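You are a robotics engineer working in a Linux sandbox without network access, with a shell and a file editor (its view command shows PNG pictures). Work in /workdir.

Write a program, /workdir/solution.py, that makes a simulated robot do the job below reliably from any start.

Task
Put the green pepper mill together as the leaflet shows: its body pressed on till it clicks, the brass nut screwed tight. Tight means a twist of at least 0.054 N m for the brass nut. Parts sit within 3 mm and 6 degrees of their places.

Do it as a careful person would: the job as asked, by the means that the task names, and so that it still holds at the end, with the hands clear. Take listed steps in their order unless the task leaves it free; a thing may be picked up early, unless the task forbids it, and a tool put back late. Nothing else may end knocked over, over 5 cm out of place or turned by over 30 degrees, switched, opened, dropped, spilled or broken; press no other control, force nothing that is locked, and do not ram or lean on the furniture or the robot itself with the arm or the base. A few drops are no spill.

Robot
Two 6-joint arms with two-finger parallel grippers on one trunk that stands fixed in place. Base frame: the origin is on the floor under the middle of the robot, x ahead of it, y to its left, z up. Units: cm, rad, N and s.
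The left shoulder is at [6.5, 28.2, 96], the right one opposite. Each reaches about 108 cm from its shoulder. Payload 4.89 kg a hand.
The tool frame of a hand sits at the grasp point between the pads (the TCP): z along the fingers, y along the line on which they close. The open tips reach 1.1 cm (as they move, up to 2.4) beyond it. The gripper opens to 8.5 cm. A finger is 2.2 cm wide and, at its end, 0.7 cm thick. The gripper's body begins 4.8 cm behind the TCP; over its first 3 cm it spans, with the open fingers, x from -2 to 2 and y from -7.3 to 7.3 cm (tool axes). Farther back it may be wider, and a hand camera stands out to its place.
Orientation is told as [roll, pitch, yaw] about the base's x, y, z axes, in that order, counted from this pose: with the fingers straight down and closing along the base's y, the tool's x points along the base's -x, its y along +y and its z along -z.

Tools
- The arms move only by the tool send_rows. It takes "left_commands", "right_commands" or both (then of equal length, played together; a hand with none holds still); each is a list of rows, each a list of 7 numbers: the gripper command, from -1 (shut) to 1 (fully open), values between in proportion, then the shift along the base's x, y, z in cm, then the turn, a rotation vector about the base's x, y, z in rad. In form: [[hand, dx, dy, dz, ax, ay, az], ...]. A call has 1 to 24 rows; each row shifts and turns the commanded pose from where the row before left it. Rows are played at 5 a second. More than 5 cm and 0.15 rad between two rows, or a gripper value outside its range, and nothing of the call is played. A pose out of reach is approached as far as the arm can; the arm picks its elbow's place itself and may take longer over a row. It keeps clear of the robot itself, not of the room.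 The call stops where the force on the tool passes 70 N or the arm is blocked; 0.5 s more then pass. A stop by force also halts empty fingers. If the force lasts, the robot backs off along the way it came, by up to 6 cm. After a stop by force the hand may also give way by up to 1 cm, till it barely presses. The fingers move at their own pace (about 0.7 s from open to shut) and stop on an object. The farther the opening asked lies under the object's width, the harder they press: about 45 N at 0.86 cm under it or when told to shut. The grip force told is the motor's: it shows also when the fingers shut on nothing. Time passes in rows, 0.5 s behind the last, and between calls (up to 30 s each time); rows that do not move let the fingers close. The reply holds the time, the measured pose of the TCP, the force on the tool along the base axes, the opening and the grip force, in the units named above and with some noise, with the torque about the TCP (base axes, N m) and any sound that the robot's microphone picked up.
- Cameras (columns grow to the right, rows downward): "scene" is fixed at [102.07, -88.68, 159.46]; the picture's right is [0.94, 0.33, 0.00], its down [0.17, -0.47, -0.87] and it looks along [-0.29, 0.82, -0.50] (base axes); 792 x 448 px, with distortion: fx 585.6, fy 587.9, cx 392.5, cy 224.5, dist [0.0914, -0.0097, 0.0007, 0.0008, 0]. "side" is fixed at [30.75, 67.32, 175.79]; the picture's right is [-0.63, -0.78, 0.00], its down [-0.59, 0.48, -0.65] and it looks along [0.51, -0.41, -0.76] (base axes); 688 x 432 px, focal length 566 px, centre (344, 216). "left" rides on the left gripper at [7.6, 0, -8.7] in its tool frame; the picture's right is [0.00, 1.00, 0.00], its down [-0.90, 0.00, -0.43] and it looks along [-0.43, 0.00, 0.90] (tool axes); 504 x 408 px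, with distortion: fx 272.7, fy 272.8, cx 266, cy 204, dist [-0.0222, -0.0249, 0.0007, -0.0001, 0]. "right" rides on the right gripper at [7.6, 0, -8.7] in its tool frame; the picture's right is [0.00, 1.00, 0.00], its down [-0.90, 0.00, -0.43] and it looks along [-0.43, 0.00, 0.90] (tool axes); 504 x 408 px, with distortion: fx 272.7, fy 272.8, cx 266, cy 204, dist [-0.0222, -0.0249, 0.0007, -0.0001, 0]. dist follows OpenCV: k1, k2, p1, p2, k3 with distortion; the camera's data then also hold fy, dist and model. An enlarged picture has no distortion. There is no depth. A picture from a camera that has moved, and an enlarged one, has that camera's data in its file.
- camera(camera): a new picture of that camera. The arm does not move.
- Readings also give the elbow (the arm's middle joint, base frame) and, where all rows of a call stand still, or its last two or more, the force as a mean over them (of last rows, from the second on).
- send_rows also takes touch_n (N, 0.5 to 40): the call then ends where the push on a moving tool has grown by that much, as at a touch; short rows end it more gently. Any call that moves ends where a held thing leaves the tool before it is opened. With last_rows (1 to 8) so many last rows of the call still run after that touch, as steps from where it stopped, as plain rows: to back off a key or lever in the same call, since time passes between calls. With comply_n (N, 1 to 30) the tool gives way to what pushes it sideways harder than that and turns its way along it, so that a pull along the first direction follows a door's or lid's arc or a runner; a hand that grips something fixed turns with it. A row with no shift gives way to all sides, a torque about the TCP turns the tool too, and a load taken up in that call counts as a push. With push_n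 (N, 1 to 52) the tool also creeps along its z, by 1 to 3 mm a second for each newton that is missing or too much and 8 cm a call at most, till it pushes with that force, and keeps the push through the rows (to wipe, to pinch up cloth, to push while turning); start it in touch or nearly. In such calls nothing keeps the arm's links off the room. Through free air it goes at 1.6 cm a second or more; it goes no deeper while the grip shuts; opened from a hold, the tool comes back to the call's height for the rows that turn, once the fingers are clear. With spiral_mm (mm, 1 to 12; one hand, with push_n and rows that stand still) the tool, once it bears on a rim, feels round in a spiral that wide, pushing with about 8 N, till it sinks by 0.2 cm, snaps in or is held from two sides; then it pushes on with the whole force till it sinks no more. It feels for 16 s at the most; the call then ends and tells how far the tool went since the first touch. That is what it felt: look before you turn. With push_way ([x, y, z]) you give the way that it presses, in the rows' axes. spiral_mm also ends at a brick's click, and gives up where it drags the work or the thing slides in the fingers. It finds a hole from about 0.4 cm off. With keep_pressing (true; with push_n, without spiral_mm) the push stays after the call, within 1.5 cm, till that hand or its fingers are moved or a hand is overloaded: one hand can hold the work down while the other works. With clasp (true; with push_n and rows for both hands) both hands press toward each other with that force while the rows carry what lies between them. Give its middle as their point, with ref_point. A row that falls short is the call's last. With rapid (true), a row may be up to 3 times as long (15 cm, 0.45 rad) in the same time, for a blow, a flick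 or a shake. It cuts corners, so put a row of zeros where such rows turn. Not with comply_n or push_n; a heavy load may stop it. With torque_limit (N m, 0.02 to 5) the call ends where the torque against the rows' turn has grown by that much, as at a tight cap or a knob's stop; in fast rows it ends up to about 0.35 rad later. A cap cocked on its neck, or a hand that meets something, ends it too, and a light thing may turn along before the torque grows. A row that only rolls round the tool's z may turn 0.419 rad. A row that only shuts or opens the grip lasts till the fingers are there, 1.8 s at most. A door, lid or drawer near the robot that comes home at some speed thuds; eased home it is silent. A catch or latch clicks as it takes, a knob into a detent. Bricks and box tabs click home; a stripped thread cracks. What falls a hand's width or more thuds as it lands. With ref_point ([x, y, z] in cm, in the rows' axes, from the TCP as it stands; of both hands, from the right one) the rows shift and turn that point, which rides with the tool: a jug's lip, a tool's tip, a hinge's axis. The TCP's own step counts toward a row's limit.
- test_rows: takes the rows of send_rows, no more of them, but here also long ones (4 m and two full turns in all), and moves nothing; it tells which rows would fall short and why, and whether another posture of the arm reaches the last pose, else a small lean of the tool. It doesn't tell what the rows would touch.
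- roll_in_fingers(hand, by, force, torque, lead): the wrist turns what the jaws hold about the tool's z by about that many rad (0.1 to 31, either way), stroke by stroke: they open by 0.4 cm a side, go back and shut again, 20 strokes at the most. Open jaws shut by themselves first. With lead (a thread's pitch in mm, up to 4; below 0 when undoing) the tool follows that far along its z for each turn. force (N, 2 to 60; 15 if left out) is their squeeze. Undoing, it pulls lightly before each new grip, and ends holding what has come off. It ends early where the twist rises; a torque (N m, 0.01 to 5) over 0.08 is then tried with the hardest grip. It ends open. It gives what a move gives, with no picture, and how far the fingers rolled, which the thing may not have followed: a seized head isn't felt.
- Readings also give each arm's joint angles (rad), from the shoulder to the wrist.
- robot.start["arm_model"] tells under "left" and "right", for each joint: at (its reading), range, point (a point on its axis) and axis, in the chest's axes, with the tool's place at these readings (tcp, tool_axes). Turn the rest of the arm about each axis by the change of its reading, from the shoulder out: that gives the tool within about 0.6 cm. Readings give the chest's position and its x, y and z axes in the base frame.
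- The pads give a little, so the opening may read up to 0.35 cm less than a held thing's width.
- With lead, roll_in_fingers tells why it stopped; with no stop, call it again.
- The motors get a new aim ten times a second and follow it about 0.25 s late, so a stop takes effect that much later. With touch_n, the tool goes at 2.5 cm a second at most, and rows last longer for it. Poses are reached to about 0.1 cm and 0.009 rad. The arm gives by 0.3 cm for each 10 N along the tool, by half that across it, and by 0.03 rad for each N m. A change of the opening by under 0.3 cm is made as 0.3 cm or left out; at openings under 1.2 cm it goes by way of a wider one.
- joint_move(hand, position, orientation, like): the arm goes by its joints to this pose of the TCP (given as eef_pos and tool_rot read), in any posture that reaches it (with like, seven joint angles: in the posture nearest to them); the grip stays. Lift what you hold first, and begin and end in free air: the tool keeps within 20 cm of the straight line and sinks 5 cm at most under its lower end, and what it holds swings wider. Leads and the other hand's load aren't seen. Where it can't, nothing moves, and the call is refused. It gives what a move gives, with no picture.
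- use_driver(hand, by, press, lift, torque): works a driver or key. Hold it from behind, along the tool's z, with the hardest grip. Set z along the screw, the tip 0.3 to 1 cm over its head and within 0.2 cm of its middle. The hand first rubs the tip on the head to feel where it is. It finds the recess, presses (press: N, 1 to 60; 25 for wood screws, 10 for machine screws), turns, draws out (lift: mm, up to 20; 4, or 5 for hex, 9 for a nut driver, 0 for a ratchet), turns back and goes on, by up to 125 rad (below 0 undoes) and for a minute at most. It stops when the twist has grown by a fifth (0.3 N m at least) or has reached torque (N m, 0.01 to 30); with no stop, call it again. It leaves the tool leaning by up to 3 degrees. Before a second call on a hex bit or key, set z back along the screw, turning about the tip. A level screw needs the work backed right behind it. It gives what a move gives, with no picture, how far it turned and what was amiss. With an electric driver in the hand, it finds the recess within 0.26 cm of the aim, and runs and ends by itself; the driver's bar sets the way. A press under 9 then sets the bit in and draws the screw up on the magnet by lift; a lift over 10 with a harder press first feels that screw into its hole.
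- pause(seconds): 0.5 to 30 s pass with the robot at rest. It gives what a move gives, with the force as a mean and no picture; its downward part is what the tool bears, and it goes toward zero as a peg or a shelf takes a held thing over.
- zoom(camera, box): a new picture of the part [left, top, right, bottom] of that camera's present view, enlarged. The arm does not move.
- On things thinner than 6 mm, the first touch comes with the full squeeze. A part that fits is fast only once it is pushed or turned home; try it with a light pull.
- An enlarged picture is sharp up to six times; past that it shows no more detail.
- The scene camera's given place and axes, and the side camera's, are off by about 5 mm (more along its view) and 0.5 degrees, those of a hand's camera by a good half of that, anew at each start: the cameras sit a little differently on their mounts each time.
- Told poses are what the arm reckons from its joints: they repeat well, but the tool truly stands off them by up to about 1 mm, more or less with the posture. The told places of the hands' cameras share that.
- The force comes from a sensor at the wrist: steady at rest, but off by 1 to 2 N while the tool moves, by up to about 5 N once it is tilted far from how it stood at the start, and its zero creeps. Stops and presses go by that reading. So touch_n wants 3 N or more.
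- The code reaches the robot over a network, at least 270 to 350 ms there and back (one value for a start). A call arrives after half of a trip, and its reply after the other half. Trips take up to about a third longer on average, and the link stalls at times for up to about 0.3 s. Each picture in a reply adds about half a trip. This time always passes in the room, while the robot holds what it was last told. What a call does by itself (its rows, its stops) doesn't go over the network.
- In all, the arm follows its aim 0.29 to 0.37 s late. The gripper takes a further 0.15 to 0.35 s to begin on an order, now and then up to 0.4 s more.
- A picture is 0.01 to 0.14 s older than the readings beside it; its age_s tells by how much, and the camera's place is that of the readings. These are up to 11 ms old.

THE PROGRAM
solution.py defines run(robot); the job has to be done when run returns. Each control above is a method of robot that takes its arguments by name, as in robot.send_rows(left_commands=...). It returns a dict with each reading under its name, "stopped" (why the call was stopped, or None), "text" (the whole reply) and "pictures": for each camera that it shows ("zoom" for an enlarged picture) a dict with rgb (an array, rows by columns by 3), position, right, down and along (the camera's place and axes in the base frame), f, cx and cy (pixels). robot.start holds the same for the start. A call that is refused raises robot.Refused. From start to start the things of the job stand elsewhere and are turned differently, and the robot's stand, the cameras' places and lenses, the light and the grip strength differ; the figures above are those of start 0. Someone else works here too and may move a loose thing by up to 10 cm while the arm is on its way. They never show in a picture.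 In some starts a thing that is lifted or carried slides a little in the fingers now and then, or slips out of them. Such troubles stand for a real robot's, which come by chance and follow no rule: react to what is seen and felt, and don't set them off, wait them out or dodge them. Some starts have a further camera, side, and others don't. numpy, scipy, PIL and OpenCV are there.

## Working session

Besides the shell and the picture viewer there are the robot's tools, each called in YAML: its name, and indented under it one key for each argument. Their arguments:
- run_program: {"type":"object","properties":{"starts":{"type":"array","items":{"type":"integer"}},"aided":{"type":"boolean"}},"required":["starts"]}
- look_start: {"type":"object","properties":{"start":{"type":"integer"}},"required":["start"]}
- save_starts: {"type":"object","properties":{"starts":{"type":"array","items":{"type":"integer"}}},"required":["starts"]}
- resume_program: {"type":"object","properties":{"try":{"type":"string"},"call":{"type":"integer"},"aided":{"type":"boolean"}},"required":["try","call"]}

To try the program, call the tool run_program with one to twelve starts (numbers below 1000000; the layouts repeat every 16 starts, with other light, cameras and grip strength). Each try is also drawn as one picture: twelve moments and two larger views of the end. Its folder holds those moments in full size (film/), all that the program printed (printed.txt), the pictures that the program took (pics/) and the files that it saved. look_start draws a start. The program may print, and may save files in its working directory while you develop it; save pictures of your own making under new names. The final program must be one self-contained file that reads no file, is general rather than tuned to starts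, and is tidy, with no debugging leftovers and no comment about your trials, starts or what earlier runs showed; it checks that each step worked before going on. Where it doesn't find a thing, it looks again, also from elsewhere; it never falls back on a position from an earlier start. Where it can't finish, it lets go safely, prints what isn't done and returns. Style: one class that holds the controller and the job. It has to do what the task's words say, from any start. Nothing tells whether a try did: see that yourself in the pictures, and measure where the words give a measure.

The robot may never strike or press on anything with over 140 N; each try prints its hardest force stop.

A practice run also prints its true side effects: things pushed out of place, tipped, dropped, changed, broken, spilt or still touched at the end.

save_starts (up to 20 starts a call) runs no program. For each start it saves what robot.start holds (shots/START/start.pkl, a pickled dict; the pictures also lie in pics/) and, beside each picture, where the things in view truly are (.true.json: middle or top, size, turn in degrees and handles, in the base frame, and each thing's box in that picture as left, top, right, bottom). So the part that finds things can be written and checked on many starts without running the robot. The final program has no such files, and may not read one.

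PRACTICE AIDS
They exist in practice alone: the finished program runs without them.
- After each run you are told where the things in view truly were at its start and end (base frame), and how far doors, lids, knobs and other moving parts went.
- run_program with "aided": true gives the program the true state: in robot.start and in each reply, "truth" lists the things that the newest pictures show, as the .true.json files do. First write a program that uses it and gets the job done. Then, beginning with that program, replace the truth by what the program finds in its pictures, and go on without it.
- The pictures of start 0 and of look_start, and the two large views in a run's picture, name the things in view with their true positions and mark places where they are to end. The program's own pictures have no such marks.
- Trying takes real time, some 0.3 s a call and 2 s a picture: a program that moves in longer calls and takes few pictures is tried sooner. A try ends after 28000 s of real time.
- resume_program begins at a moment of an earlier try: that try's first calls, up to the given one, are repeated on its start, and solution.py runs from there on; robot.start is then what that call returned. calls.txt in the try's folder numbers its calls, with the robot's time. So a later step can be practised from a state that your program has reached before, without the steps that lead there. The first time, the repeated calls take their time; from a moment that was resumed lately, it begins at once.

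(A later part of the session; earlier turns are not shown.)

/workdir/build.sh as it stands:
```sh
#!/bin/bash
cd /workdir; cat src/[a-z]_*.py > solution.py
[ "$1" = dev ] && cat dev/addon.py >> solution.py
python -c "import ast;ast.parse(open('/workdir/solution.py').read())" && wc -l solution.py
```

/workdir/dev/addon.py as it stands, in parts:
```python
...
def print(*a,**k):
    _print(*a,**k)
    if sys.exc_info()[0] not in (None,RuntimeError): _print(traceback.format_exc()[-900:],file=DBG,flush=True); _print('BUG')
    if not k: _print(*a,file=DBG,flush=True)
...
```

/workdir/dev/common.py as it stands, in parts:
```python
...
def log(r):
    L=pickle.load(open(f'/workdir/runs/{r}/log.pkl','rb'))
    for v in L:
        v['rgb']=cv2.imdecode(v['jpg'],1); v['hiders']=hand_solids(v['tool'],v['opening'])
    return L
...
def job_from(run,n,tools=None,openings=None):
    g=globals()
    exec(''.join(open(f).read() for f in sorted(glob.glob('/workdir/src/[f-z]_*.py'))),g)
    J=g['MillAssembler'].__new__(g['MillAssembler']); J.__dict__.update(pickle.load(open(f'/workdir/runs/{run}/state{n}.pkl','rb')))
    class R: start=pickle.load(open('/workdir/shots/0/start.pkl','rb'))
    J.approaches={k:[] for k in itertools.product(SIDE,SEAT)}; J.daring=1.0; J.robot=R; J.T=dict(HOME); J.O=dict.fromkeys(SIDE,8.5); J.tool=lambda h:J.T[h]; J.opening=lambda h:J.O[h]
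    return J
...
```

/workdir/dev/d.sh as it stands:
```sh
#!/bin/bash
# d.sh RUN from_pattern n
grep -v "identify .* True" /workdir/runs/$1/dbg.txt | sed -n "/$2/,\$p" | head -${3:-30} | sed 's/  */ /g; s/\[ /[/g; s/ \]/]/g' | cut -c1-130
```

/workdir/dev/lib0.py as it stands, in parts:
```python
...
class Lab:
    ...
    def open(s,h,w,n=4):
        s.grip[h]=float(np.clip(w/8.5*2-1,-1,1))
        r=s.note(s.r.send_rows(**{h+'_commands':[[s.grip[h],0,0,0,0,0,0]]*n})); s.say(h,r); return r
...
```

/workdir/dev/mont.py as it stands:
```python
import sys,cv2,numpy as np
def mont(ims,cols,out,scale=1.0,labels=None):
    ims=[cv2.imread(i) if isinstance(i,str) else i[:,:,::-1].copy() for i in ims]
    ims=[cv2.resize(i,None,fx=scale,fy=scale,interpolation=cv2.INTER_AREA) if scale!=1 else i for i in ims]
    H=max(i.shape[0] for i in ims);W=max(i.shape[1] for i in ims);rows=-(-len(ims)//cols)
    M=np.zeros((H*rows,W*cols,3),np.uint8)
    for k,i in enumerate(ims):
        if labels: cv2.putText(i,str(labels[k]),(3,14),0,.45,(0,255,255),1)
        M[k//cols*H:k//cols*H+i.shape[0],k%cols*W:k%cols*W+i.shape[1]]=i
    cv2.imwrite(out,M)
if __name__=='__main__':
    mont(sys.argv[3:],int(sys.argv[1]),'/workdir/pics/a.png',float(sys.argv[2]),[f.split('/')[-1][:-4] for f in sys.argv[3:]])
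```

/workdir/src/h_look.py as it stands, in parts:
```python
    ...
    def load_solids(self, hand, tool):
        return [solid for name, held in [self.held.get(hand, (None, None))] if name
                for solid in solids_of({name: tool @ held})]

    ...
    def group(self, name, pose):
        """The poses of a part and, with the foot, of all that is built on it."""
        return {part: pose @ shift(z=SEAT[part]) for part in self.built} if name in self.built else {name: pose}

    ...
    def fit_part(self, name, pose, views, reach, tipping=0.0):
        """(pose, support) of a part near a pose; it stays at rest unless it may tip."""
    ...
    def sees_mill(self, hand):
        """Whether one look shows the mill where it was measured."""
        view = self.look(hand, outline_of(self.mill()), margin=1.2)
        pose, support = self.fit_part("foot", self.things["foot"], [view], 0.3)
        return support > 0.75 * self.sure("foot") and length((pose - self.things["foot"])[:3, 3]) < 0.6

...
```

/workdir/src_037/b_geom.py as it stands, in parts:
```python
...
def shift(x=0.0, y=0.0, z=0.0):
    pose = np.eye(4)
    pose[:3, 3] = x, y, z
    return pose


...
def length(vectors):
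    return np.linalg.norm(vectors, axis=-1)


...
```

```bash
cd /workdir; dev/d.sh 039_start121 "add guide" 40; cat dev/show.py
```

```text
[264|523] == add guide
[264|523] pick guide left tilt 131 world 49 [62.2 -10.44 92.63]
 track guide #0 [0.75 0.75] err[-0.22 -0.02 0.04] lean 180/180
 track guide #1 [0.66 0.72] err[-0.14 0.01 -0.03] lean 180/180
 track guide #2 [0.63 0.88] err[-0.09 0.01 -0.07] lean 180/180
 opening 3.77 19.5
 hold #4 [0.85 0.85 0.85] [-0. 0. -0.] 0.0 err[-0.16 -0.06 -0.11] lean 180/180
 carry FALLBACK 26 rows; from [62.24 -10.66 95.98] z [6. 6. 6. 6. 6. 6. 6.]
 hold #5 [0.81 0.81 0.8] [0. -0. 0.] 0.1 err[-0.17 -0. -0.18] lean 67/67
 hold #6 [0.79 0.79 0.79] [0. 0. -0.] 0.1 err[-0.26 0.07 -0.12] lean 67/67
 [286|565] lowered, short -0.15 [3.5, -0.2, -0.1] [59.85 -7.5 91.28]
 track guide #7 [0.28 0.29] err[-0.1 -1. -0.02] lean 67/67
Trouble: the guide didn't stay where it was put.
 track foot #18 [0.54 0.54] err[-0. 0.21 -0.07] lean 0/0
 track foot #19 [0.55 0.6] err[-0.07 0.2 -0.04] lean 0/0
[313|616] pick guide right tilt 52 world 30 [63.1 -6.35 93.98]
 track guide #20 [0.87 0.87] err[-0.16 0.17 0.11] lean 67/67
 track guide #21 [0.79 0.77] err[-0.09 0.12 -0.03] lean 67/67
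 track guide #22 [0.79 0.81] err[-0.09 0.12 -0.03] lean 67/67
 opening 1.69 19.3
 hold #24 [0.88 0.88 0.88] [-0. 0. -0.] 0.0 err[-0.1 0.09 0.01] lean 67/68
 carry 32 rows; from [63.21 -6.45 98.47] z [8. 12. 12. 12. 17. 22. 25. 25.]
 SEES own guide True #25 [0.75] vis 0.20
 hold #26 [0.81 0.8 0.8] [0. 0. 0.] 0.0 err[-0.19 0.15 0.05] lean 0/2
 hold #27 [0.83 0.83 0.83] [-0. -0. -0.] 0.0 err[-0.14 0.19 0.03] lean 0/2
 [338|667] lowered, short 0.11 [1.7, -1.3, 0.8] [63.93 2.7 101.56]
 [341|671] seated guide True #28 [0.77] err[-0.07 0.2 -0.09] lean 0/0
[341|671] == add top
 track foot #29 [0.54 0.54] err[-0.07 0.05 -0.07] lean 0/0
 track foot #30 [0.54 0.55] err[-0.07 0.06 -0.08] lean 0/0
[346|682] pick top left tilt 20 world 20 [65.5 22.31 93.04]
 track top #31 [0.72 0.71] err[-0.1 0.01 0.09] lean 0/0
 track top #32 [0.68 0.7] err[-0.1 0.01 0.05] lean 0/0
 track top #33 [0.66 0.65] err[-0.09 0.02 0.04] lean 0/0
 opening 5.43 19.4
 hold #35 [0.76 0.78 0.78] [0. -0.01 0.] 0.1 err[-0.04 -0. 0.09] lean 0/0
 carry 29 rows; from [65.61 22.14 96.9] z [7. 11. 11. 12. 18. 24. 24. 24.]
 SEES own top True #36 [0.53] vis 0.97
 hold #37 [0.84 0.84 0.83] [0. -0. -0.] 0.0 err[-0.03 -0.02 -0.01] lean 0/1
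 [367|726] lowered, short 2.61 [0.8, -0.9, 0.5] [63.93 2.56 103.02]
# usage: show.py run idx [idx...]  -> pics/a.png with fitted edges
import sys,pickle,cv2,numpy as np
sys.path.insert(0,'/workdir/dev'); from mont import mont
a=sys.argv[1:]; ims=[]; lab=[]; raw=False
for x in a:
    if x=='raw': raw=True; continue
    if not x.replace('-','').isdigit(): L=pickle.load(open(f'/workdir/runs/{x}/log.pkl','rb')); run=x; continue
    e=L[int(x)]; im=(255*(cv2.imdecode(e['jpg'],1)/255.)**.75).astype(np.uint8)
    for c,r in e.get('edge',()) if not raw else (): cv2.circle(im,(int(c*16),int(r*16)),16,(255,0,0),-1,cv2.LINE_AA,4)
    ims.append(im); lab.append(f"{run[4:]} #{x} {e['hand'][0]} {e['tag'][:26]} {e.get('support',0):.2f}")
n=len(ims); mont(ims,min(n,3) if n<7 else 4,'/workdir/pics/a.png',1 if n<7 else .75,lab)
```

```bash
cd /workdir; cat > dev/t_sees.py <<'E'
exec(open('/workdir/dev/common.py').read())
import os
rng=np.random.default_rng(0); R={}
for r in sorted(glob.glob('/workdir/runs/038_*'))[:8]:
    r=os.path.basename(r); L=log(r); ns=sorted(int(f.split('state')[1][:-4]) for f in glob.glob(f'/workdir/runs/{r}/state*.pkl')); J=job_from(r,ns[-1])
    for v in L:
        if v['tag']=='sees_mill' and v['hand'] in v['held']:
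            J.things,J.built,J.held=dict(v['things']),v['built'],v['held']; h=v['hand']; v['hiders']+=J.load_solids(h,v['tool'])
            foot=J.things['foot']
            for k in range(4):
                a=rng.uniform(0,6.3); d=rng.uniform(4,8); p=shift(d*np.cos(a),d*np.sin(a))@foot
                pose,s=J.fit_part('foot',p,[v],0.3)
                R.setdefault(v['held'][h][0],[]).append(s if length((pose-p)[:3,3])<.6 else 0)
for k,v in R.items(): print(k,np.sort(np.nan_to_num(v))[::-1][:10],len(v))
E
python3 dev/t_sees.py
```

```text
shaft [0.21 0.21 0.16 0.15 0.15 0.14 0.14 0.14 0.14 0.14] 32
ring [0.43 0.34 0.26 0.22 0.21 0.18 0.16 0.15 0.14 0.14] 32
spring [0.38 0.32 0.2  0.19 0.16 0.16 0.15 0.15 0.12 0.12] 32
body [0.4  0.34 0.2  0.11 0.09 0.09 0.08 0.08 0.08 0.  ] 32
guide [0.23 0.18 0.16 0.16 0.14 0.14 0.13 0.13 0.12 0.12] 32
top [0.3  0.15 0.14 0.14 0.13 0.12 0.12 0.11 0.11 0.11] 32
nut [0.23 0.22 0.17 0.17 0.15 0.15 0.13 0.12 0.12 0.11] 32
```

```bash
cd /workdir; sed -i 's/return support > 0.75 \* self.sure("foot") and/return support > self.sure("foot") and/' src/h_look.py; ./build.sh dev
```

```text
2061 solution.py
```

run_program:
  starts: [122,123,125,127,128,129,130,131,132,133,134,135]
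  aided: true

```text
start 122: the program ran to its end; ended at 760 s after 316 calls; force stops 0; side effects: none; picture: runs/040_start122/film.png
truly, at the start (base frame, cm): mill foot middle [63.8, -3.9, 91.3], turned 6.0 degrees; mill shaft middle [79.4, -3.7, 99.7], turned -109.0 degrees; grinding ring middle [62.1, 15.1, 90.9], turned 112.0 degrees; mill spring middle [66.5, -18.5, 91.2], turned 66.0 degrees; shaft guide middle [64.1, 3.9, 91.3], turned 87.0 degrees; green mill top middle [71.9, 13.9, 92.2], turned 121.0 degrees; green mill body middle [80.0, 14.0, 95.6], turned -90.0 degrees; brass nut middle [74.1, 5.2, 90.8], turned -17.0 degrees; leaflet middle [71.4, 42.8, 103.3], turned -88.0 degrees
truly, at the end (base frame, cm): mill foot middle [63.8, -3.9, 91.3], turned 6.0 degrees; mill shaft middle [63.8, -4.0, 99.6], turned -164.0 degrees; grinding ring middle [63.8, -4.0, 92.5], turned 112.0 degrees; mill spring middle [63.7, -4.0, 94.4], turned 68.0 degrees; shaft guide middle [63.8, -4.0, 102.9], turned 102.0 degrees; green mill top middle [63.9, -4.1, 105.3], turned 106.0 degrees; green mill body middle [63.8, -3.9, 97.2], turned -137.0 degrees; brass nut middle [63.8, -4.0, 108.3], turned -28.0 degrees; leaflet middle [71.4, 42.8, 103.3], turned -88.0 degrees
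truly, parts that move: salt mill head turns from 0 (shut) to 360 (open) degrees: 0 at the start, 0 to 0 on the way, 0 at the end; salt mill nut turns from 0 (shut) to 180 (open) degrees: 0 at the start, 0 to 0 on the way, 0 at the end; kettle switch turns from 0 (shut) to 14 (open) degrees: 0 at the start, 0 to 0 on the way, 0 at the end

start 123: the program ran to its end; ended at 868 s after 369 calls; force stops 0; side effects: none; picture: runs/040_start123/film.png
truly, at the start (base frame, cm): mill foot middle [81.4, -1.0, 91.3], turned 13.0 degrees; mill shaft middle [87.2, -10.2, 99.7], turned -80.0 degrees; grinding ring middle [73.1, -7.8, 90.9], turned -121.0 degrees; mill spring middle [77.9, -15.4, 91.2], turned -49.0 degrees; shaft guide middle [74.7, 15.3, 91.3], turned -6.0 degrees; green mill top middle [72.1, 6.4, 92.2], turned 54.0 degrees; green mill body middle [84.7, 13.9, 92.7], turned -120.0 degrees; brass nut middle [87.1, -17.9, 90.8], turned 90.0 degrees; leaflet middle [81.4, 43.7, 103.3], turned -90.0 degrees
truly, at the end (base frame, cm): mill foot middle [72.7, -1.3, 91.3], turned 144.0 degrees; mill shaft middle [72.7, -1.3, 99.6], turned -54.0 degrees; grinding ring middle [72.8, -1.3, 92.5], turned -135.0 degrees; mill spring middle [72.7, -1.3, 94.4], turned -29.0 degrees; shaft guide middle [72.7, -1.3, 102.9], turned -70.0 degrees; green mill top middle [72.7, -1.3, 105.3], turned 126.0 degrees; green mill body middle [72.7, -1.3, 97.2], turned 148.0 degrees; brass nut middle [72.7, -1.3, 108.3], turned 109.0 degrees
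truly, parts that move: salt mill nut turns from 0 (shut) to 180 (open) degrees: 0 at the start, 0 to 0 on the way, 0 at the end; salt mill head turns from 0 (shut) to 360 (open) degrees: 0 at the start, 0 to 0 on the way, 0 at the end; kitchen scale tare button slides from 0 (shut) to 2 (open) mm: -0 at the start, -0 to -0 on the way, -0 at the end; kettle switch turns from 0 (shut) to 14 (open) degrees: 0 at the start, 0 to 0 on the way, 0 at the end
Trouble: the foot isn't where it was.

start 125: the program ran to its end; ended at 825 s after 330 calls; force stops 0; side effects: none; picture: runs/040_start125/film.png
truly, at the start (base frame, cm): mill foot middle [81.6, 1.8, 91.3], turned 61.0 degrees; mill shaft middle [85.2, -11.8, 99.7], turned -90.0 degrees; grinding ring middle [75.4, -14.4, 90.9], turned 110.0 degrees; mill spring middle [67.5, 7.6, 91.2], turned 136.0 degrees; shaft guide middle [68.8, 13.7, 91.3], turned 69.0 degrees; green mill top middle [71.7, -5.2, 92.2], turned 33.0 degrees; green mill body middle [79.4, 14.1, 92.7], turned -53.0 degrees; brass nut middle [68.3, 3.0, 90.8], turned -119.0 degrees; dish cloth middle [76.7, -33.2, 90.1], its own corners [[64.6, -20.8, 90.3], [64.1, -44.5, 90.1], [88.0, -45.1, 90.1], [88.5, -21.4, 90.1]], 100% lying open; shaft rack middle [85.2, -11.8, 90.9], turned -90.0 degrees; leaflet middle [76.9, 44.3, 103.3], turned -90.0 degrees
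truly, at the end (base frame, cm): mill foot middle [68.3, -12.8, 91.3], turned 63.0 degrees; mill shaft middle [68.3, -12.8, 99.6], turned -73.0 degrees; grinding ring middle [68.2, -12.9, 92.5], turned 39.0 degrees; mill spring middle [68.3, -12.9, 94.4], turned 162.0 degrees; shaft guide middle [68.3, -12.8, 102.9], turned 59.0 degrees; green mill top middle [68.3, -12.8, 105.3], turned 108.0 degrees; green mill body middle [68.3, -12.8, 97.2], turned 149.0 degrees; brass nut middle [68.3, -12.8, 108.3], turned -124.0 degrees
truly, parts that move: salt mill head turns from 0 (shut) to 360 (open) degrees: 0 at the start, 0 to 0 on the way, 0 at the end; salt mill nut turns from 0 (shut) to 180 (open) degrees: 0 at the start, 0 to 0 on the way, 0 at the end; kitchen scale tare button slides from 0 (shut) to 2 (open) mm: -0 at the start, -0 to -0 on the way, -0 at the end; kettle switch turns from 0 (shut) to 14 (open) degrees: 0 at the start, 0 to 0 on the way, 0 at the end

start 127: the program ran to its end; ended at 712 s after 304 calls; force stops 0; side effects: none; picture: runs/040_start127/film.png
truly, at the start (base frame, cm): mill foot middle [77.7, -9.1, 91.3], turned -4.0 degrees; mill shaft middle [79.8, -17.5, 99.7], turned -90.0 degrees; grinding ring middle [68.9, -26.8, 90.9], turned 148.0 degrees; mill spring middle [69.3, -2.4, 91.2], turned -173.0 degrees; shaft guide middle [62.4, -14.7, 91.3], turned -97.0 degrees; green mill top middle [68.7, 7.4, 92.2], turned 8.0 degrees; green mill body middle [78.1, 6.9, 92.7], turned -175.0 degrees; brass nut middle [71.1, -18.0, 90.8], turned 110.0 degrees; dish cloth middle [71.7, -43.2, 90.1], its own corners [[59.6, -30.8, 90.3], [59.1, -54.5, 90.1], [83.0, -55.1, 90.1], [83.5, -31.4, 90.1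]], 100% lying open
truly, at the end (base frame, cm): mill foot middle [77.7, -9.0, 91.3], turned -4.0 degrees; mill shaft middle [77.7, -9.1, 99.6], turned -82.0 degrees; grinding ring middle [77.7, -9.1, 92.5], turned -135.0 degrees; mill spring middle [77.8, -9.0, 94.4], turned -178.0 degrees; shaft guide middle [77.8, -9.1, 102.9], turned -96.0 degrees; green mill top middle [77.8, -9.0, 105.3], turned 10.0 degrees; green mill body middle [77.7, -9.0, 97.2], turned -162.0 degrees; brass nut middle [77.7, -9.1, 108.3], turned 120.0 degrees; leaflet middle [71.1, 33.1, 103.3], turned -90.0 degrees
truly, parts that move: salt mill nut turns from 0 (shut) to 180 (open) degrees: 0 at the start, 0 to 0 on the way, 0 at the end; salt mill head turns from 0 (shut) to 360 (open) degrees: 0 at the start, 0 to 0 on the way, 0 at the end; kitchen scale tare button slides from 0 (shut) to 2 (open) mm: -0 at the start, -0 to -0 on the way, -0 at the end

start 128: the program ran to its end; ended at 606 s after 342 calls; force stops 0; side effects: none; picture: runs/040_start128/film.png
truly, at the start (base frame, cm): mill foot middle [82.5, 7.3, 91.3], turned -104.0 degrees; mill shaft middle [90.5, -10.0, 99.7], turned -90.0 degrees; grinding ring middle [87.2, 19.5, 90.9], turned -161.0 degrees; mill spring middle [81.2, -18.9, 91.2], turned -92.0 degrees; shaft guide middle [71.6, 19.5, 91.3], turned 53.0 degrees; green mill top middle [72.6, 3.8, 92.2], turned 130.0 degrees; green mill body middle [78.8, -9.2, 92.7], turned 110.0 degrees; brass nut middle [83.5, 0.8, 90.8], turned 7.0 degrees; dish cloth middle [81.7, -33.2, 90.1], its own corners [[69.6, -20.8, 90.3], [69.1, -44.4, 90.1], [93.0, -45.1, 90.1], [93.5, -21.4, 90.1]], 100% lying open; shaft rack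 middle [90.5, -10.0, 90.9], turned -90.0 degrees
truly, at the end (base frame, cm): mill foot middle [73.0, 12.0, 91.3], turned -75.0 degrees; mill shaft middle [73.0, 12.0, 99.6], turned -61.0 degrees; grinding ring middle [73.1, 12.0, 92.9], turned -163.0 degrees; mill spring middle [81.2, -18.9, 91.2], turned -92.0 degrees; shaft guide middle [71.6, 19.5, 91.3], turned 53.0 degrees; green mill top middle [72.6, 3.8, 92.2], turned 130.0 degrees; green mill body middle [78.8, -9.2, 92.7], turned 110.0 degrees; brass nut middle [83.5, 0.8, 90.8], turned 7.0 degrees
truly, parts that move: salt mill head turns from 0 (shut) to 360 (open) degrees: 0 at the start, 0 to 0 on the way, 0 at the end; salt mill nut turns from 0 (shut) to 180 (open) degrees: 0 at the start, 0 to 0 on the way, 0 at the end; kitchen scale tare button slides from 0 (shut) to 2 (open) mm: -0 at the start, -0 to -0 on the way, -0 at the end; kettle switch turns from 0 (shut) to 14 (open) degrees: 0 at the start, 0 to 0 on the way, 0 at the end
Trouble: the foot slipped out of the fingers.
Trouble: the ring doesn't sit right.
Trouble: the fingers didn't get the ring.
Trouble: the fingers didn't get the ring.
Trouble: the fingers didn't get the ring.
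Trouble: the fingers didn't get the ring.
Not done: put on the ring, put on the spring, put on the body, press the body home, put on the guide, put on the top, put on the nut, tighten the nut.

start 129: the program ran to its end; ended at 801 s after 327 calls; force stops 0; side effects: none; picture: runs/040_start129/film.png
truly, at the start (base frame, cm): mill foot middle [71.3, 0.0, 91.3], turned -156.0 degrees; mill shaft middle [75.5, -10.0, 99.7], turned -90.0 degrees; grinding ring middle [73.6, -17.8, 90.9], turned -76.0 degrees; mill spring middle [64.6, -3.7, 91.2], turned -131.0 degrees; shaft guide middle [61.8, -9.8, 91.3], turned 154.0 degrees; green mill top middle [72.0, 11.0, 92.2], turned -32.0 degrees; green mill body middle [56.5, 17.5, 92.7], turned -53.0 degrees; brass nut middle [60.1, -16.7, 90.8], turned -128.0 degrees; leaflet middle [65.2, 46.9, 103.3], turned -88.0 degrees; shaft rack middle [75.5, -10.0, 90.9], turned -90.0 degrees; dish cloth middle [66.7, -33.2, 90.1], its own corners [[54.6, -20.8, 90.3], [54.1, -44.4, 90.1], [78.0, -45.1, 90.1], [78.5, -21.4, 90.1]], 100% lying open
truly, at the end (base frame, cm): mill foot middle [71.3, 0.0, 91.3], turned -156.0 degrees; mill shaft middle [71.3, 0.0, 99.6], turned -77.0 degrees; grinding ring middle [71.3, -0.1, 92.5], turned -76.0 degrees; mill spring middle [71.3, 0.0, 94.4], turned -149.0 degrees; shaft guide middle [71.3, 0.0, 102.9], turned 170.0 degrees; green mill top middle [71.3, 0.0, 105.3], turned 14.0 degrees; green mill body middle [71.3, 0.0, 97.2], turned 179.0 degrees; brass nut middle [71.3, 0.0, 108.3], turned -143.0 degrees; leaflet middle [65.2, 46.9, 103.3], turned -88.0 degrees; dish cloth middle [66.7, -33.2, 90.1], its own corners [[54.6, -20.8,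 90.3], [54.1, -44.4, 90.1], [78.0, -45.1, 90.1], [78.5, -21.4, 90.1]], 100% lying open
truly, parts that move: salt mill nut turns from 0 (shut) to 180 (open) degrees: 0 at the start, 0 to 0 on the way, 0 at the end; salt mill head turns from 0 (shut) to 360 (open) degrees: 0 at the start, 0 to 0 on the way, 0 at the end; kitchen scale tare button slides from 0 (shut) to 2 (open) mm: -0 at the start, -0 to -0 on the way, -0 at the end; kettle switch turns from 0 (shut) to 14 (open) degrees: 0 at the start, 0 to 0 on the way, 0 at the end
Trouble: the nut isn't where it was.

start 130: the program ran to its end; ended at 915 s after 378 calls; force stops 0; side effects: none; picture: runs/040_start130/film.png
truly, at the start (base frame, cm): mill foot middle [81.8, 5.8, 91.3], turned -6.0 degrees; mill shaft middle [85.5, -5.0, 99.7], turned -90.0 degrees; grinding ring middle [65.0, 17.0, 90.9], turned 167.0 degrees; mill spring middle [75.0, -0.5, 91.2], turned 56.0 degrees; shaft guide middle [68.1, -4.2, 91.3], turned -24.0 degrees; green mill top middle [74.2, 15.2, 92.2], turned -161.0 degrees; green mill body middle [67.1, 5.8, 92.7], turned 168.0 degrees; brass nut middle [84.5, 23.0, 90.8], turned -151.0 degrees; dish cloth middle [76.7, -28.2, 90.1], its own corners [[64.6, -15.8, 90.3], [64.1, -39.4, 90.1], [88.0, -40.1, 90.1], [88.5, -16.4, 90.1]], 100% lying open; shaft rack middle [85.5, -5.0, 90.9], turned -90.0 degrees
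truly, at the end (base frame, cm): mill foot middle [68.5, 23.6, 91.3], turned 98.0 degrees; mill shaft middle [68.5, 23.5, 99.6], turned -50.0 degrees; grinding ring middle [68.5, 23.5, 92.5], turned -133.0 degrees; shaft guide middle [68.6, 23.5, 102.9], turned 48.0 degrees; green mill top middle [68.6, 23.5, 105.3], turned -140.0 degrees; green mill body middle [68.5, 23.6, 97.2], turned -138.0 degrees; brass nut middle [68.5, 23.5, 108.3], turned -153.0 degrees
truly, parts that move: salt mill head turns from 0 (shut) to 360 (open) degrees: 0 at the start, 0 to 0 on the way, 0 at the end; salt mill nut turns from 0 (shut) to 180 (open) degrees: 0 at the start, 0 to 0 on the way, 0 at the end; kitchen scale tare button slides from 0 (shut) to 2 (open) mm: -0 at the start, -0 to -0 on the way, -0 at the end; kettle switch turns from 0 (shut) to 14 (open) degrees: 0 at the start, 0 to 0 on the way, 0 at the end
Trouble: the foot isn't where it was.

start 131: the program ran to its end; ended at 842 s after 355 calls; force stops 0; side effects: none; picture: runs/040_start131/film.png
truly, at the start (base frame, cm): mill foot middle [78.2, -2.5, 91.3], turned 174.0 degrees; mill shaft middle [71.8, -11.9, 99.7], turned -98.0 degrees; grinding ring middle [70.0, -22.2, 90.9], turned 29.0 degrees; mill spring middle [71.8, -5.4, 91.2], turned 11.0 degrees; shaft guide middle [79.5, -10.3, 91.3], turned 3.0 degrees; green mill top middle [69.2, 11.4, 92.2], turned 39.0 degrees; green mill body middle [79.9, 10.8, 92.7], turned -49.0 degrees; brass nut middle [67.6, 2.9, 90.8], turned 62.0 degrees; shaft rack middle [71.8, -11.9, 90.9], turned -98.0 degrees
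truly, at the end (base frame, cm): mill foot middle [76.0, -19.9, 91.3], turned -77.0 degrees; mill shaft middle [76.0, -19.9, 99.6], turned -94.0 degrees; grinding ring middle [76.0, -19.9, 92.5], turned 3.0 degrees; mill spring middle [76.1, -20.0, 94.4], turned -25.0 degrees; shaft guide middle [76.0, -19.9, 102.9], turned -11.0 degrees; green mill top middle [76.0, -19.9, 105.3], turned -2.0 degrees; green mill body middle [76.0, -19.9, 97.2], turned 176.0 degrees; brass nut middle [76.0, -19.9, 108.3], turned 40.0 degrees
truly, parts that move: salt mill nut turns from 0 (shut) to 180 (open) degrees: 0 at the start, 0 to 0 on the way, 0 at the end; salt mill head turns from 0 (shut) to 360 (open) degrees: 0 at the start, 0 to 0 on the way, 0 at the end; kettle switch turns from 0 (shut) to 14 (open) degrees: 0 at the start, 0 to 0 on the way, 0 at the end

start 132: the program ran to its end; ended at 933 s after 409 calls; force stops 0; side effects: none; picture: runs/040_start132/film.png
truly, at the start (base frame, cm): mill foot middle [82.7, 0.9, 91.3], turned 141.0 degrees; mill shaft middle [82.0, -15.8, 99.7], turned -126.0 degrees; grinding ring middle [80.2, -7.2, 90.9], turned 165.0 degrees; mill spring middle [83.5, 8.2, 91.2], turned -85.0 degrees; shaft guide middle [70.9, 17.3, 91.3], turned 174.0 degrees; green mill top middle [72.0, -12.0, 92.2], turned -112.0 degrees; green mill body middle [84.6, 15.1, 92.7], turned -169.0 degrees; brass nut middle [73.1, 4.2, 90.8], turned -156.0 degrees; shaft rack middle [82.0, -15.8, 90.9], turned -126.0 degrees; dish cloth middle [81.7, -33.2, 90.1], its own corners [[69.6, -20.8, 90.3], [69.1, -44.4, 90.1], [93.0, -45.1, 90.1], [93.5, -21.4, 90.1]], 100% lying open
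truly, at the end (base frame, cm): mill foot middle [73.9, -3.1, 91.3], turned 171.0 degrees; mill shaft middle [73.9, -3.1, 99.6], turned -129.0 degrees; grinding ring middle [73.9, -3.0, 92.5], turned 88.0 degrees; mill spring middle [73.9, -3.0, 94.4], turned -109.0 degrees; shaft guide middle [73.9, -3.1, 102.9], turned 158.0 degrees; green mill top middle [73.9, -3.0, 105.3], turned -127.0 degrees; green mill body middle [73.9, -3.1, 97.2], turned -175.0 degrees; brass nut middle [73.9, -3.1, 108.3], turned -135.0 degrees
truly, parts that move: salt mill head turns from 0 (shut) to 360 (open) degrees: 0 at the start, 0 to 0 on the way, 0 at the end; salt mill nut turns from 0 (shut) to 180 (open) degrees: 0 at the start, 0 to 0 on the way, 0 at the end
Trouble: the spring isn't where it was.
Trouble: the body slipped out of the fingers.

start 133: the program ran to its end; ended at 816 s after 354 calls; force stops 0; side effects: none; picture: runs/040_start133/film.png
truly, at the start (base frame, cm): mill foot middle [71.5, -4.8, 91.3], turned 35.0 degrees; mill shaft middle [72.2, -25.5, 99.7], turned -103.0 degrees; grinding ring middle [73.2, -16.5, 90.9], turned -54.0 degrees; mill spring middle [62.6, -2.3, 91.2], turned 59.0 degrees; shaft guide middle [62.4, -18.2, 91.3], turned 137.0 degrees; green mill top middle [57.0, -3.1, 92.2], turned -80.0 degrees; green mill body middle [71.9, 6.0, 95.6], turned -101.0 degrees; brass nut middle [61.8, -25.2, 90.8], turned 106.0 degrees; leaflet middle [66.2, 32.8, 103.3], turned -89.0 degrees; shaft rack middle [72.2, -25.5, 90.9], turned -103.0 degrees; dish cloth middle [66.7, -43.2, 90.1], its own corners [[54.6, -30.8, 90.3], [54.1, -54.5, 90.1], [78.0, -55.1, 90.1], [78.5, -31.4, 90.1]], 100% lying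 open
truly, at the end (base frame, cm): mill foot middle [71.5, -4.8, 91.3], turned 35.0 degrees; mill shaft middle [71.5, -4.8, 99.6], turned -47.0 degrees; grinding ring middle [71.6, -4.7, 92.5], turned -70.0 degrees; mill spring middle [71.6, -4.7, 94.4], turned 61.0 degrees; shaft guide middle [71.5, -4.8, 102.9], turned 139.0 degrees; green mill top middle [71.5, -4.8, 105.3], turned -47.0 degrees; green mill body middle [71.5, -4.8, 97.2], turned -116.0 degrees; brass nut middle [71.5, -4.8, 108.3], turned 163.0 degrees; leaflet middle [66.2, 32.8, 103.3], turned -89.0 degrees
truly, parts that move: salt mill nut turns from 0 (shut) to 180 (open) degrees: 0 at the start, 0 to 0 on the way, 0 at the end; salt mill head turns from 0 (shut) to 360 (open) degrees: 0 at the start, 0 to 0 on the way, 0 at the end; kitchen scale tare button slides from 0 (shut) to 2 (open) mm: -0 at the start, -0 to -0 on the way, -0 at the end; kettle switch turns from 0 (shut) to 14 (open) degrees: 0 at the start, 0 to 0 on the way, 0 at the end
Trouble: the spring isn't where it was.

start 134: the program ran to its end; ended at 780 s after 334 calls; force stops 0; side effects: none; picture: runs/040_start134/film.png
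truly, at the start (base frame, cm): mill foot middle [72.0, 0.1, 91.3], turned 135.0 degrees; mill shaft middle [80.1, -12.1, 99.7], turned -83.0 degrees; grinding ring middle [68.9, -13.5, 90.9], turned -106.0 degrees; mill spring middle [65.0, 3.1, 91.2], turned -152.0 degrees; shaft guide middle [63.2, -7.1, 91.3], turned 58.0 degrees; green mill top middle [69.9, 9.9, 92.2], turned -93.0 degrees; green mill body middle [77.8, 14.2, 92.7], turned 89.0 degrees; brass nut middle [63.1, 16.4, 90.8], turned -13.0 degrees; dish cloth middle [71.7, -33.2, 90.1], its own corners [[59.6, -20.8, 90.3], [59.1, -44.5, 90.1], [83.0, -45.1, 90.1], [83.5, -21.4, 90.1]], 100% lying open; leaflet middle [73.0, 44.0, 103.3], turned -90.0 degrees; shaft rack middle [80.1, -12.1, 90.9], turned -83.0 degrees
truly, at the end (base frame, cm): mill foot middle [71.9, 0.1, 91.3], turned 132.0 degrees; mill shaft middle [71.9, 0.1, 99.6], turned -68.0 degrees; grinding ring middle [71.9, 0.0, 92.5], turned -120.0 degrees; mill spring middle [71.8, 0.1, 94.4], turned -161.0 degrees; shaft guide middle [71.8, 0.1, 102.9], turned 87.0 degrees; green mill top middle [71.8, 0.1, 105.3], turned -67.0 degrees; green mill body middle [71.9, 0.1, 97.2], turned 176.0 degrees; brass nut middle [71.9, 0.1, 108.3], turned -50.0 degrees
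truly, parts that move: salt mill nut turns from 0 (shut) to 180 (open) degrees: 0 at the start, 0 to 0 on the way, 0 at the end; salt mill head turns from 0 (shut) to 360 (open) degrees: 0 at the start, 0 to 0 on the way, 0 at the end; kettle switch turns from 0 (shut) to 14 (open) degrees: 0 at the start, 0 to 0 on the way, 0 at the end; kitchen scale tare button slides from 0 (shut) to 2 (open) mm: -0 at the start, -0 to -0 on the way, -0 at the end

start 135: the program ran to its end; ended at 814 s after 327 calls; force stops 0; side effects: none; picture: runs/040_start135/film.png
truly, at the start (base frame, cm): mill foot middle [76.4, 5.6, 91.3], turned -88.0 degrees; mill shaft middle [78.6, -4.8, 99.7], turned -103.0 degrees; grinding ring middle [70.1, -6.2, 90.9], turned -165.0 degrees; mill spring middle [71.2, -1.2, 91.2], turned -157.0 degrees; shaft guide middle [63.6, 0.4, 91.3], turned 133.0 degrees; green mill top middle [70.6, 16.2, 92.2], turned 166.0 degrees; green mill body middle [80.0, 14.0, 95.6], turned -90.0 degrees; brass nut middle [65.2, -18.6, 90.8], turned 117.0 degrees; leaflet middle [71.0, 44.6, 103.3], turned -86.0 degrees; shaft rack middle [78.6, -4.8, 90.9], turned -103.0 degrees
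truly, at the end (base frame, cm): mill foot middle [77.2, -14.9, 91.3], turned -43.0 degrees; mill shaft middle [77.2, -14.9, 99.6], turned -124.0 degrees; grinding ring middle [77.2, -14.9, 92.5], turned -149.0 degrees; mill spring middle [77.2, -14.9, 94.4], turned -162.0 degrees; shaft guide middle [77.2, -14.9, 102.9], turned 115.0 degrees; green mill top middle [77.2, -14.9, 105.3], turned 145.0 degrees; green mill body middle [77.2, -14.9, 97.2], turned -116.0 degrees; brass nut middle [77.2, -14.9, 108.3], turned 84.0 degrees; leaflet middle [71.0, 44.6, 103.3], turned -86.0 degrees
truly, parts that move: salt mill nut turns from 0 (shut) to 180 (open) degrees: 0 at the start, 0 to 0 on the way, 0 at the end; salt mill head turns from 0 (shut) to 360 (open) degrees: 0 at the start, 0 to 0 on the way, 0 at the end; kettle switch turns from 0 (shut) to 14 (open) degrees: 0 at the start, 0 to 0 on the way, 0 at the end; kitchen scale tare button slides from 0 (shut) to 2 (open) mm: -0 at the start, -0 to -0 on the way, -0 at the end; kettle lid turns from 0 (shut) to 82 (open) degrees: -0 at the start, -0 to -0 on the way, -0 at the end
```

```bash
cd /workdir; dev/d.sh 040_start128 "add ring" 50; grep -h "SLIP" runs/040_*/dbg.txt; grep -h "SEES.*False" runs/040_*/dbg.txt; grep -c FALLBACK runs/040_*/dbg.txt | cut -d: -f2 | tr '\n' ' '
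```

```text
[128|224] == add ring
 track foot #61 [0.42 0.42] err[0.12 0.05 0.09] lean 0/0
 track foot #62 [0.37 0.44] err[0.12 -0.01 0.] lean 0/0
[132|231] pick ring right tilt 42 world 42 [86.87 18.79 93.62]
 track ring #63 [0.88 0.88] err[0.13 -0.04 0.1] lean 0/0
 track ring #64 [0.83 0.9] err[0.14 -0. 0.06] lean 0/0
 track ring #65 [0.74 0.75] err[0.15 0.04 0.03] lean 0/0
 opening 3.52 18.7
 hold #67 [0.86 0.86 0.86] [0. -0. 0.] 0.0 err[0.21 0.06 0.01] lean 0/0
 carry 27 rows; from [87.01 18.88 97.59] z [8. 8. 12. 18. 23. 25. 25.]
 SEES own ring True #68 [0.57] vis 0.36
 hold #69 [0.76 0.76 0.76] [0. -0. 0.] 0.0 err[0.15 0.05 -0.01] lean 0/0
 hold #70 [0.76 0.76 0.76] [-0. 0. 0.] 0.0 err[0.22 0.03 0.05] lean 0/0
 [158|282] lowered, short 0.67 [2.4, 2.5, -1.3] [73.22 12.09 91.6]
 [159|285] felt, short 0.29 [4.0, 3.8, 4.8]
 [162|289] seated ring False #71 [0.86] err[0.22 0.11 -0.11] lean 1/14
Trouble: the ring doesn't sit right.
 track foot #87 [0.37 0.37] err[-0.1 -0.2 0.17] lean 0/0
 track foot #88 [0.4 0.42] err[0.12 -0.07 0.09] lean 0/0
 [194|339] seated ring False #89 [0.37] err[0.15 0.04 -0.07] lean 13/14
[194|339] pick ring left tilt 62 world 49 [73.01 11.91 96.1]
 track ring #90 [0.9 0.18 0.9] err[-0.08 0.05 0.06] lean 14/14
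 track ring #91 [0.88 0.18 0.86] err[-0.07 0.05 0.06] lean 14/14
 track ring #92 [0.83 0.16 0.66] err[-0.06 0.06 0.05] lean 13/14
Trouble: the fingers didn't get the ring.
 track foot #108 [0.52 0.52] err[0.01 0.06 0.11] lean 0/0
 track foot #109 [0.53 0.55] err[-0.01 0.06 0.11] lean 0/0
 [239|418] seated ring False #110 [0.84] err[-0.05 0.13 0.04] lean 14/14
[239|418] pick ring right tilt 62 world 49 [72.78 12.06 96.22]
 track ring #111 [0.86 0.14 0.86] err[0.03 0.02 0.02] lean 14/14
 track ring #112 [0.82 0.18 0.82] err[0.08 0.02 0.01] lean 14/14
 track ring #113 [0.79 0.17 0.67] err[0.09 0.02 0.] lean 14/14
Trouble: the fingers didn't get the ring.
 track foot #129 [0.44 0.44] err[0.09 -0.09 0.16] lean 0/0
 track foot #130 [0.41 0.42] err[0.13 -0.05 0.08] lean 0/0
 [283|494] seated ring False #131 [0.28] err[0.09 0. 0.08] lean 13/14
[283|494] pick ring left tilt 62 world 49 [72.96 11.9 96.26]
 track ring #132 [0.9 0.18 0.9] err[-0.1 0.05 0.07] lean 14/14
 track ring #133 [0.84 0.18 0.87] err[-0.07 0.05 0.06] lean 14/14
 track ring #134 [0.81 0.17 0.66] err[-0.06 0.05 0.06] lean 14/14
Trouble: the fingers didn't get the ring.
 track foot #150 [0.5 0.5] err[0.02 0.08 0.1] lean 0/0
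 track foot #151 [0.52 0.55] err[-0.01 0.08 0.11] lean 0/0
 [328|575] seated ring False #152 [0.84] err[-0.04 0.1 0.03] lean 14/14
[328|575] pick ring right tilt 62 world 49 [72.8 12.04 96.2]
 track ring #153 [0.85 0.16 0.85] err[0.02 0.01 -0.02] lean 14/14
 track ring #154 [0.66 0.16 0.62] err[-0.08 -0. 0.04] lean 14/14
 track ring #155 [0.61 0.14 0.45] err[-0.04 -0. 0.03] lean 14/14
Trouble: the fingers didn't get the ring.
Not done: put on the ring, put on the spring, put on the body, press the body home, put on the guide, put on the top, put on the n
    SLIP foot [82.53  7.41 94.12] lean 0 edge 67.25 0.0 31.1
    SLIP body [89.98 16.16 96.86] lean 91 edge 67.25 4.13 0.7
0 1 0 1 0 0 1 0 0 0 0 0 
```

```bash
cd /workdir; grep -B6 -A16 "SLIP" runs/040_start132/dbg.txt | cut -c1-150; python3 dev/show.py 040_start128 61 62 71 89 92 93
```

```text
    track foot #74 [0.55 0.55] err[-0.13  0.04  0.08] lean 0/0
    track foot #75 [0.52 0.5 ] err[-0.1   0.04  0.05] lean 0/0
[187|346] pick body left tilt 50 world 41 [83.32 15.07 93.29]
    track body #76 [0.76 0.77] err[-0.07 -0.   -0.01] lean 91/91
    track body #77 [0.81 0.9 ] err[-0.09  0.01  0.01] lean 91/91
    track body #78 [0.79 0.84] err[-0.09  0.01  0.01] lean 91/91
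    SLIP body [89.98 16.16 96.86] lean 91 edge 67.25 4.13 0.7
Trouble: the body slipped out of the fingers.
[215|398] identify body True #85+1 [0.81 0.2  0.18] err[-0.18  0.15  0.17] lean 91/91
[217|402] identify top True #86+1 [0.65 0.65] err[-0.11  0.19  0.14] lean 0/0
[219|404] identify foot True #87+1 [0.44 0.44] err[-0.17  0.24  0.12] lean 0/0
[220|404] identify guide True #88+1 [0.7 0.7] err[-0.28  0.05  0.28] lean 0/0
[223|409] identify nut True #89+2 [0.66 0.66 0.58] err[-0.12  0.18  0.03] lean 0/0
    track foot #91 [0.59 0.58] err[-0.16  0.05  0.03] lean 0/0
    track foot #92 [0.52 0.49] err[-0.06  0.02  0.01] lean 0/0
[229|425] pick body left tilt 80 world 19 [82.34 14.9  93.63]
    track body #93 [0.71 0.72] err[-0.05 -0.07  0.04] lean 91/91
    track body #94 [0.78 0.85] err[-0.06 -0.07  0.05] lean 91/91
    track body #95 [0.78 0.82] err[-0.06 -0.06  0.05] lean 91/91
    opening 4.51 25.9
    hold #97 [0.91 0.92 0.93]  [-0.   -0.    0.01] 0.2 err[-0.06 -0.    0.06] lean 91/91
    carry  47 rows; from [82.49 14.65 97.51] z [ 8. 12. 12. 12. 12. 14. 20. 26. 29. 29. 29. 29.]
    SEES own body True #98 [0.76] vis 0.04
```

View /workdir/pics/a.png

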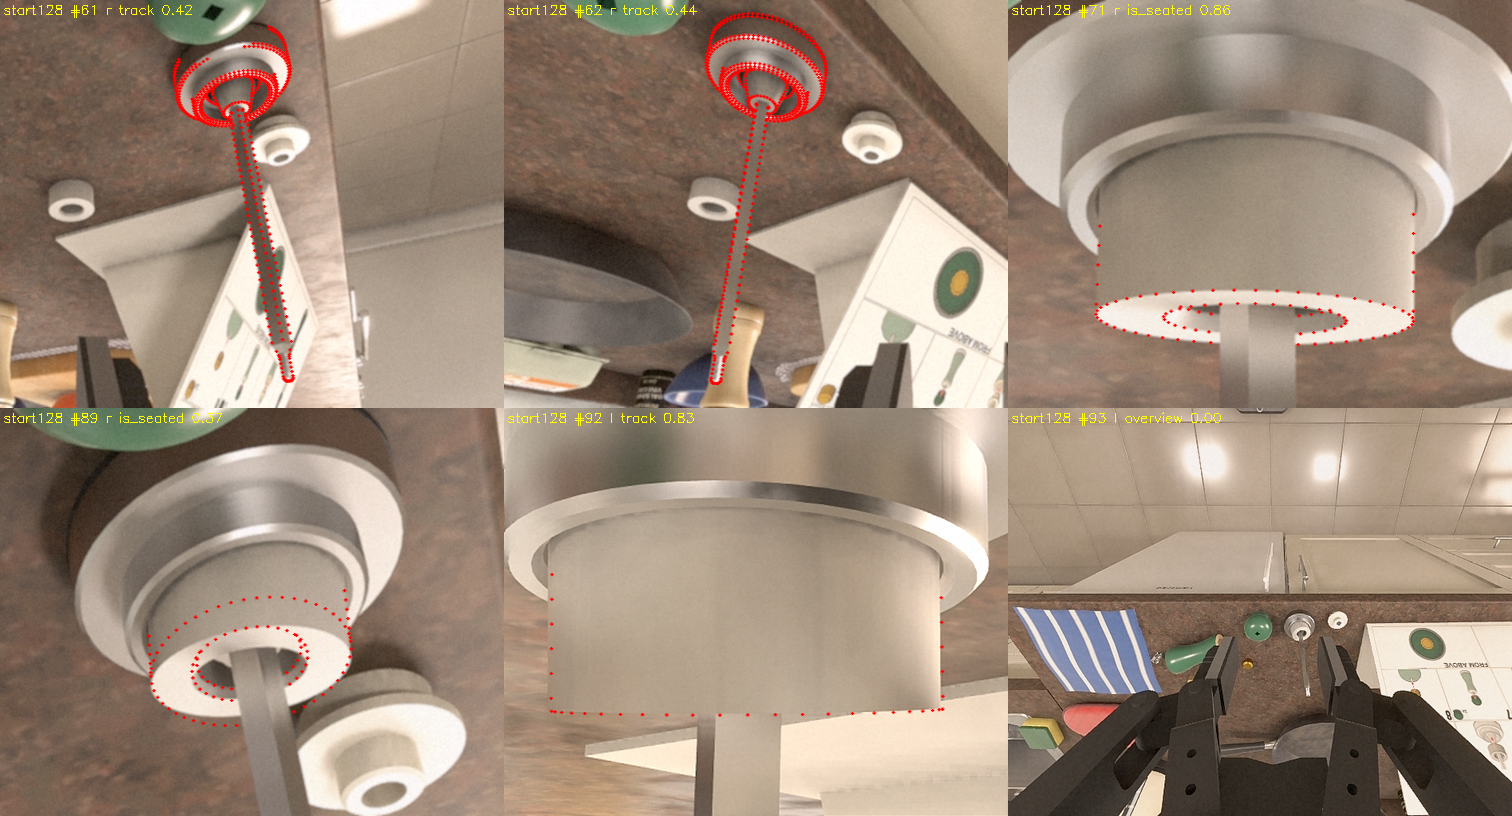

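```bash
cd /workdir; python3 - <<'E'
import glob,re,collections
S=collections.defaultdict(list)
for r in sorted(glob.glob('runs/03[1-8]_*')+glob.glob('runs/04*')):
    try: L=open(r+'/dbg.txt').read().split('\n')
    except: continue
    cur=[]
    for l in L:
        if '] pick' in l: cur=[]
        m=re.search(r'(lowered|felt), short (\S+)',l)
        if m: cur.append(m.group(1)[0]+m.group(2))
        m=re.search(r'seated (\w+) (\w+)',l)
        if m and cur: S[m.group(1)].append((r[5:8],' '.join(cur)+('' if m.group(2)=='True' else ' FAIL'),l.split('lean')[-1])); cur=[]
for k,v in S.items():
    simple=[float(x[1][1:]) for x in v if ' ' not in x[1]]
    import numpy as np
    print(k,len(v),'simple',len(simple),np.percentile(simple,[0,10,50,90,100]).round(2))
    if k!='top': print('   ',[x[0]+':'+x[1] for x in v if ' ' in x[1]])
E
```

```text
shaft 74 simple 58 [-0.15 -0.11 -0.07 -0.01  0.03]
    ['032:l0.86 f0.09', '032:l0.61 f0.00', '034:l0.89 f0.00', '035:l0.78 f0.01', '035:l1.10 f0.16', '035:l0.76 f0.02', '035:l1.09 f0.11', '037:l0.78 f0.00', '037:l0.80 f0.00', '037:l0.74 f0.00', '038:l0.93 f0.06', '040:l0.68 f0.00', '040:l0.68 f0.00', '040:l0.74 f0.00', '040:l0.71 f0.00', '040:l0.80 f0.00']
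ring 73 simple 57 [-0.07 -0.05 -0.01  0.06  0.15]
    ['031:l0.76 f0.02', '031:l0.61 f0.00', '032:l0.86 f0.07', '032:l0.76 f0.00', '033:l0.83 f0.60 l0.67 f0.58 l0.61 f0.59 l0.57 f0.55 l0.56 f0.54 l0.57 f0.55 l0.55 f0.53 l0.53 f0.50 l0.59 f0.57 l0.54 f0.52 l0.57 f0.50 l0.58 f0.55 FAIL', '033:l0.83 f0.00', '035:l0.68 f0.00', '037:l0.81 f0.02', '037:l0.89 f0.00', '038:l0.83 f0.07', '038:l0.72 f0.00', '038:l0.76 f0.00', '040:l0.67 f0.29 FAIL', '040:l0.83 f0.01', '040:l0.71 f0.00', '040:l0.75 f0.00']
spring 70 simple 70 [-0.18 -0.03  0.01  0.13  0.87]
    []
body 68 simple 60 [-0.05 -0.    0.06  0.13  0.29]
    ['031:l0.39 f0.08', '033:l0.36 f0.97 l0.50 f1.10 l0.45 f1.15 l0.99 f1.71 l0.78 f0.10', '034:l0.60 f0.06', '035:l0.37 f0.00', '036:l0.66 f0.21', '037:l0.66 f0.06', '038:l0.59 f0.00', '040:l0.70 f0.05']
guide 65 simple 58 [-0.07 -0.01  0.04  0.1   0.13]
    ['031:l0.98 f0.02', '034:l0.96 f0.02', '037:l1.05 f0.10', '038:l1.04 f0.09', '038:l1.03 f0.09', '038:l1.14 f0.16', '038:l1.00 f0.02']
top 63 simple 23 [0.02 0.03 0.06 0.09 0.12]
nut 62 simple 62 [-0.12 -0.08 -0.    0.11  0.22]
    []
```

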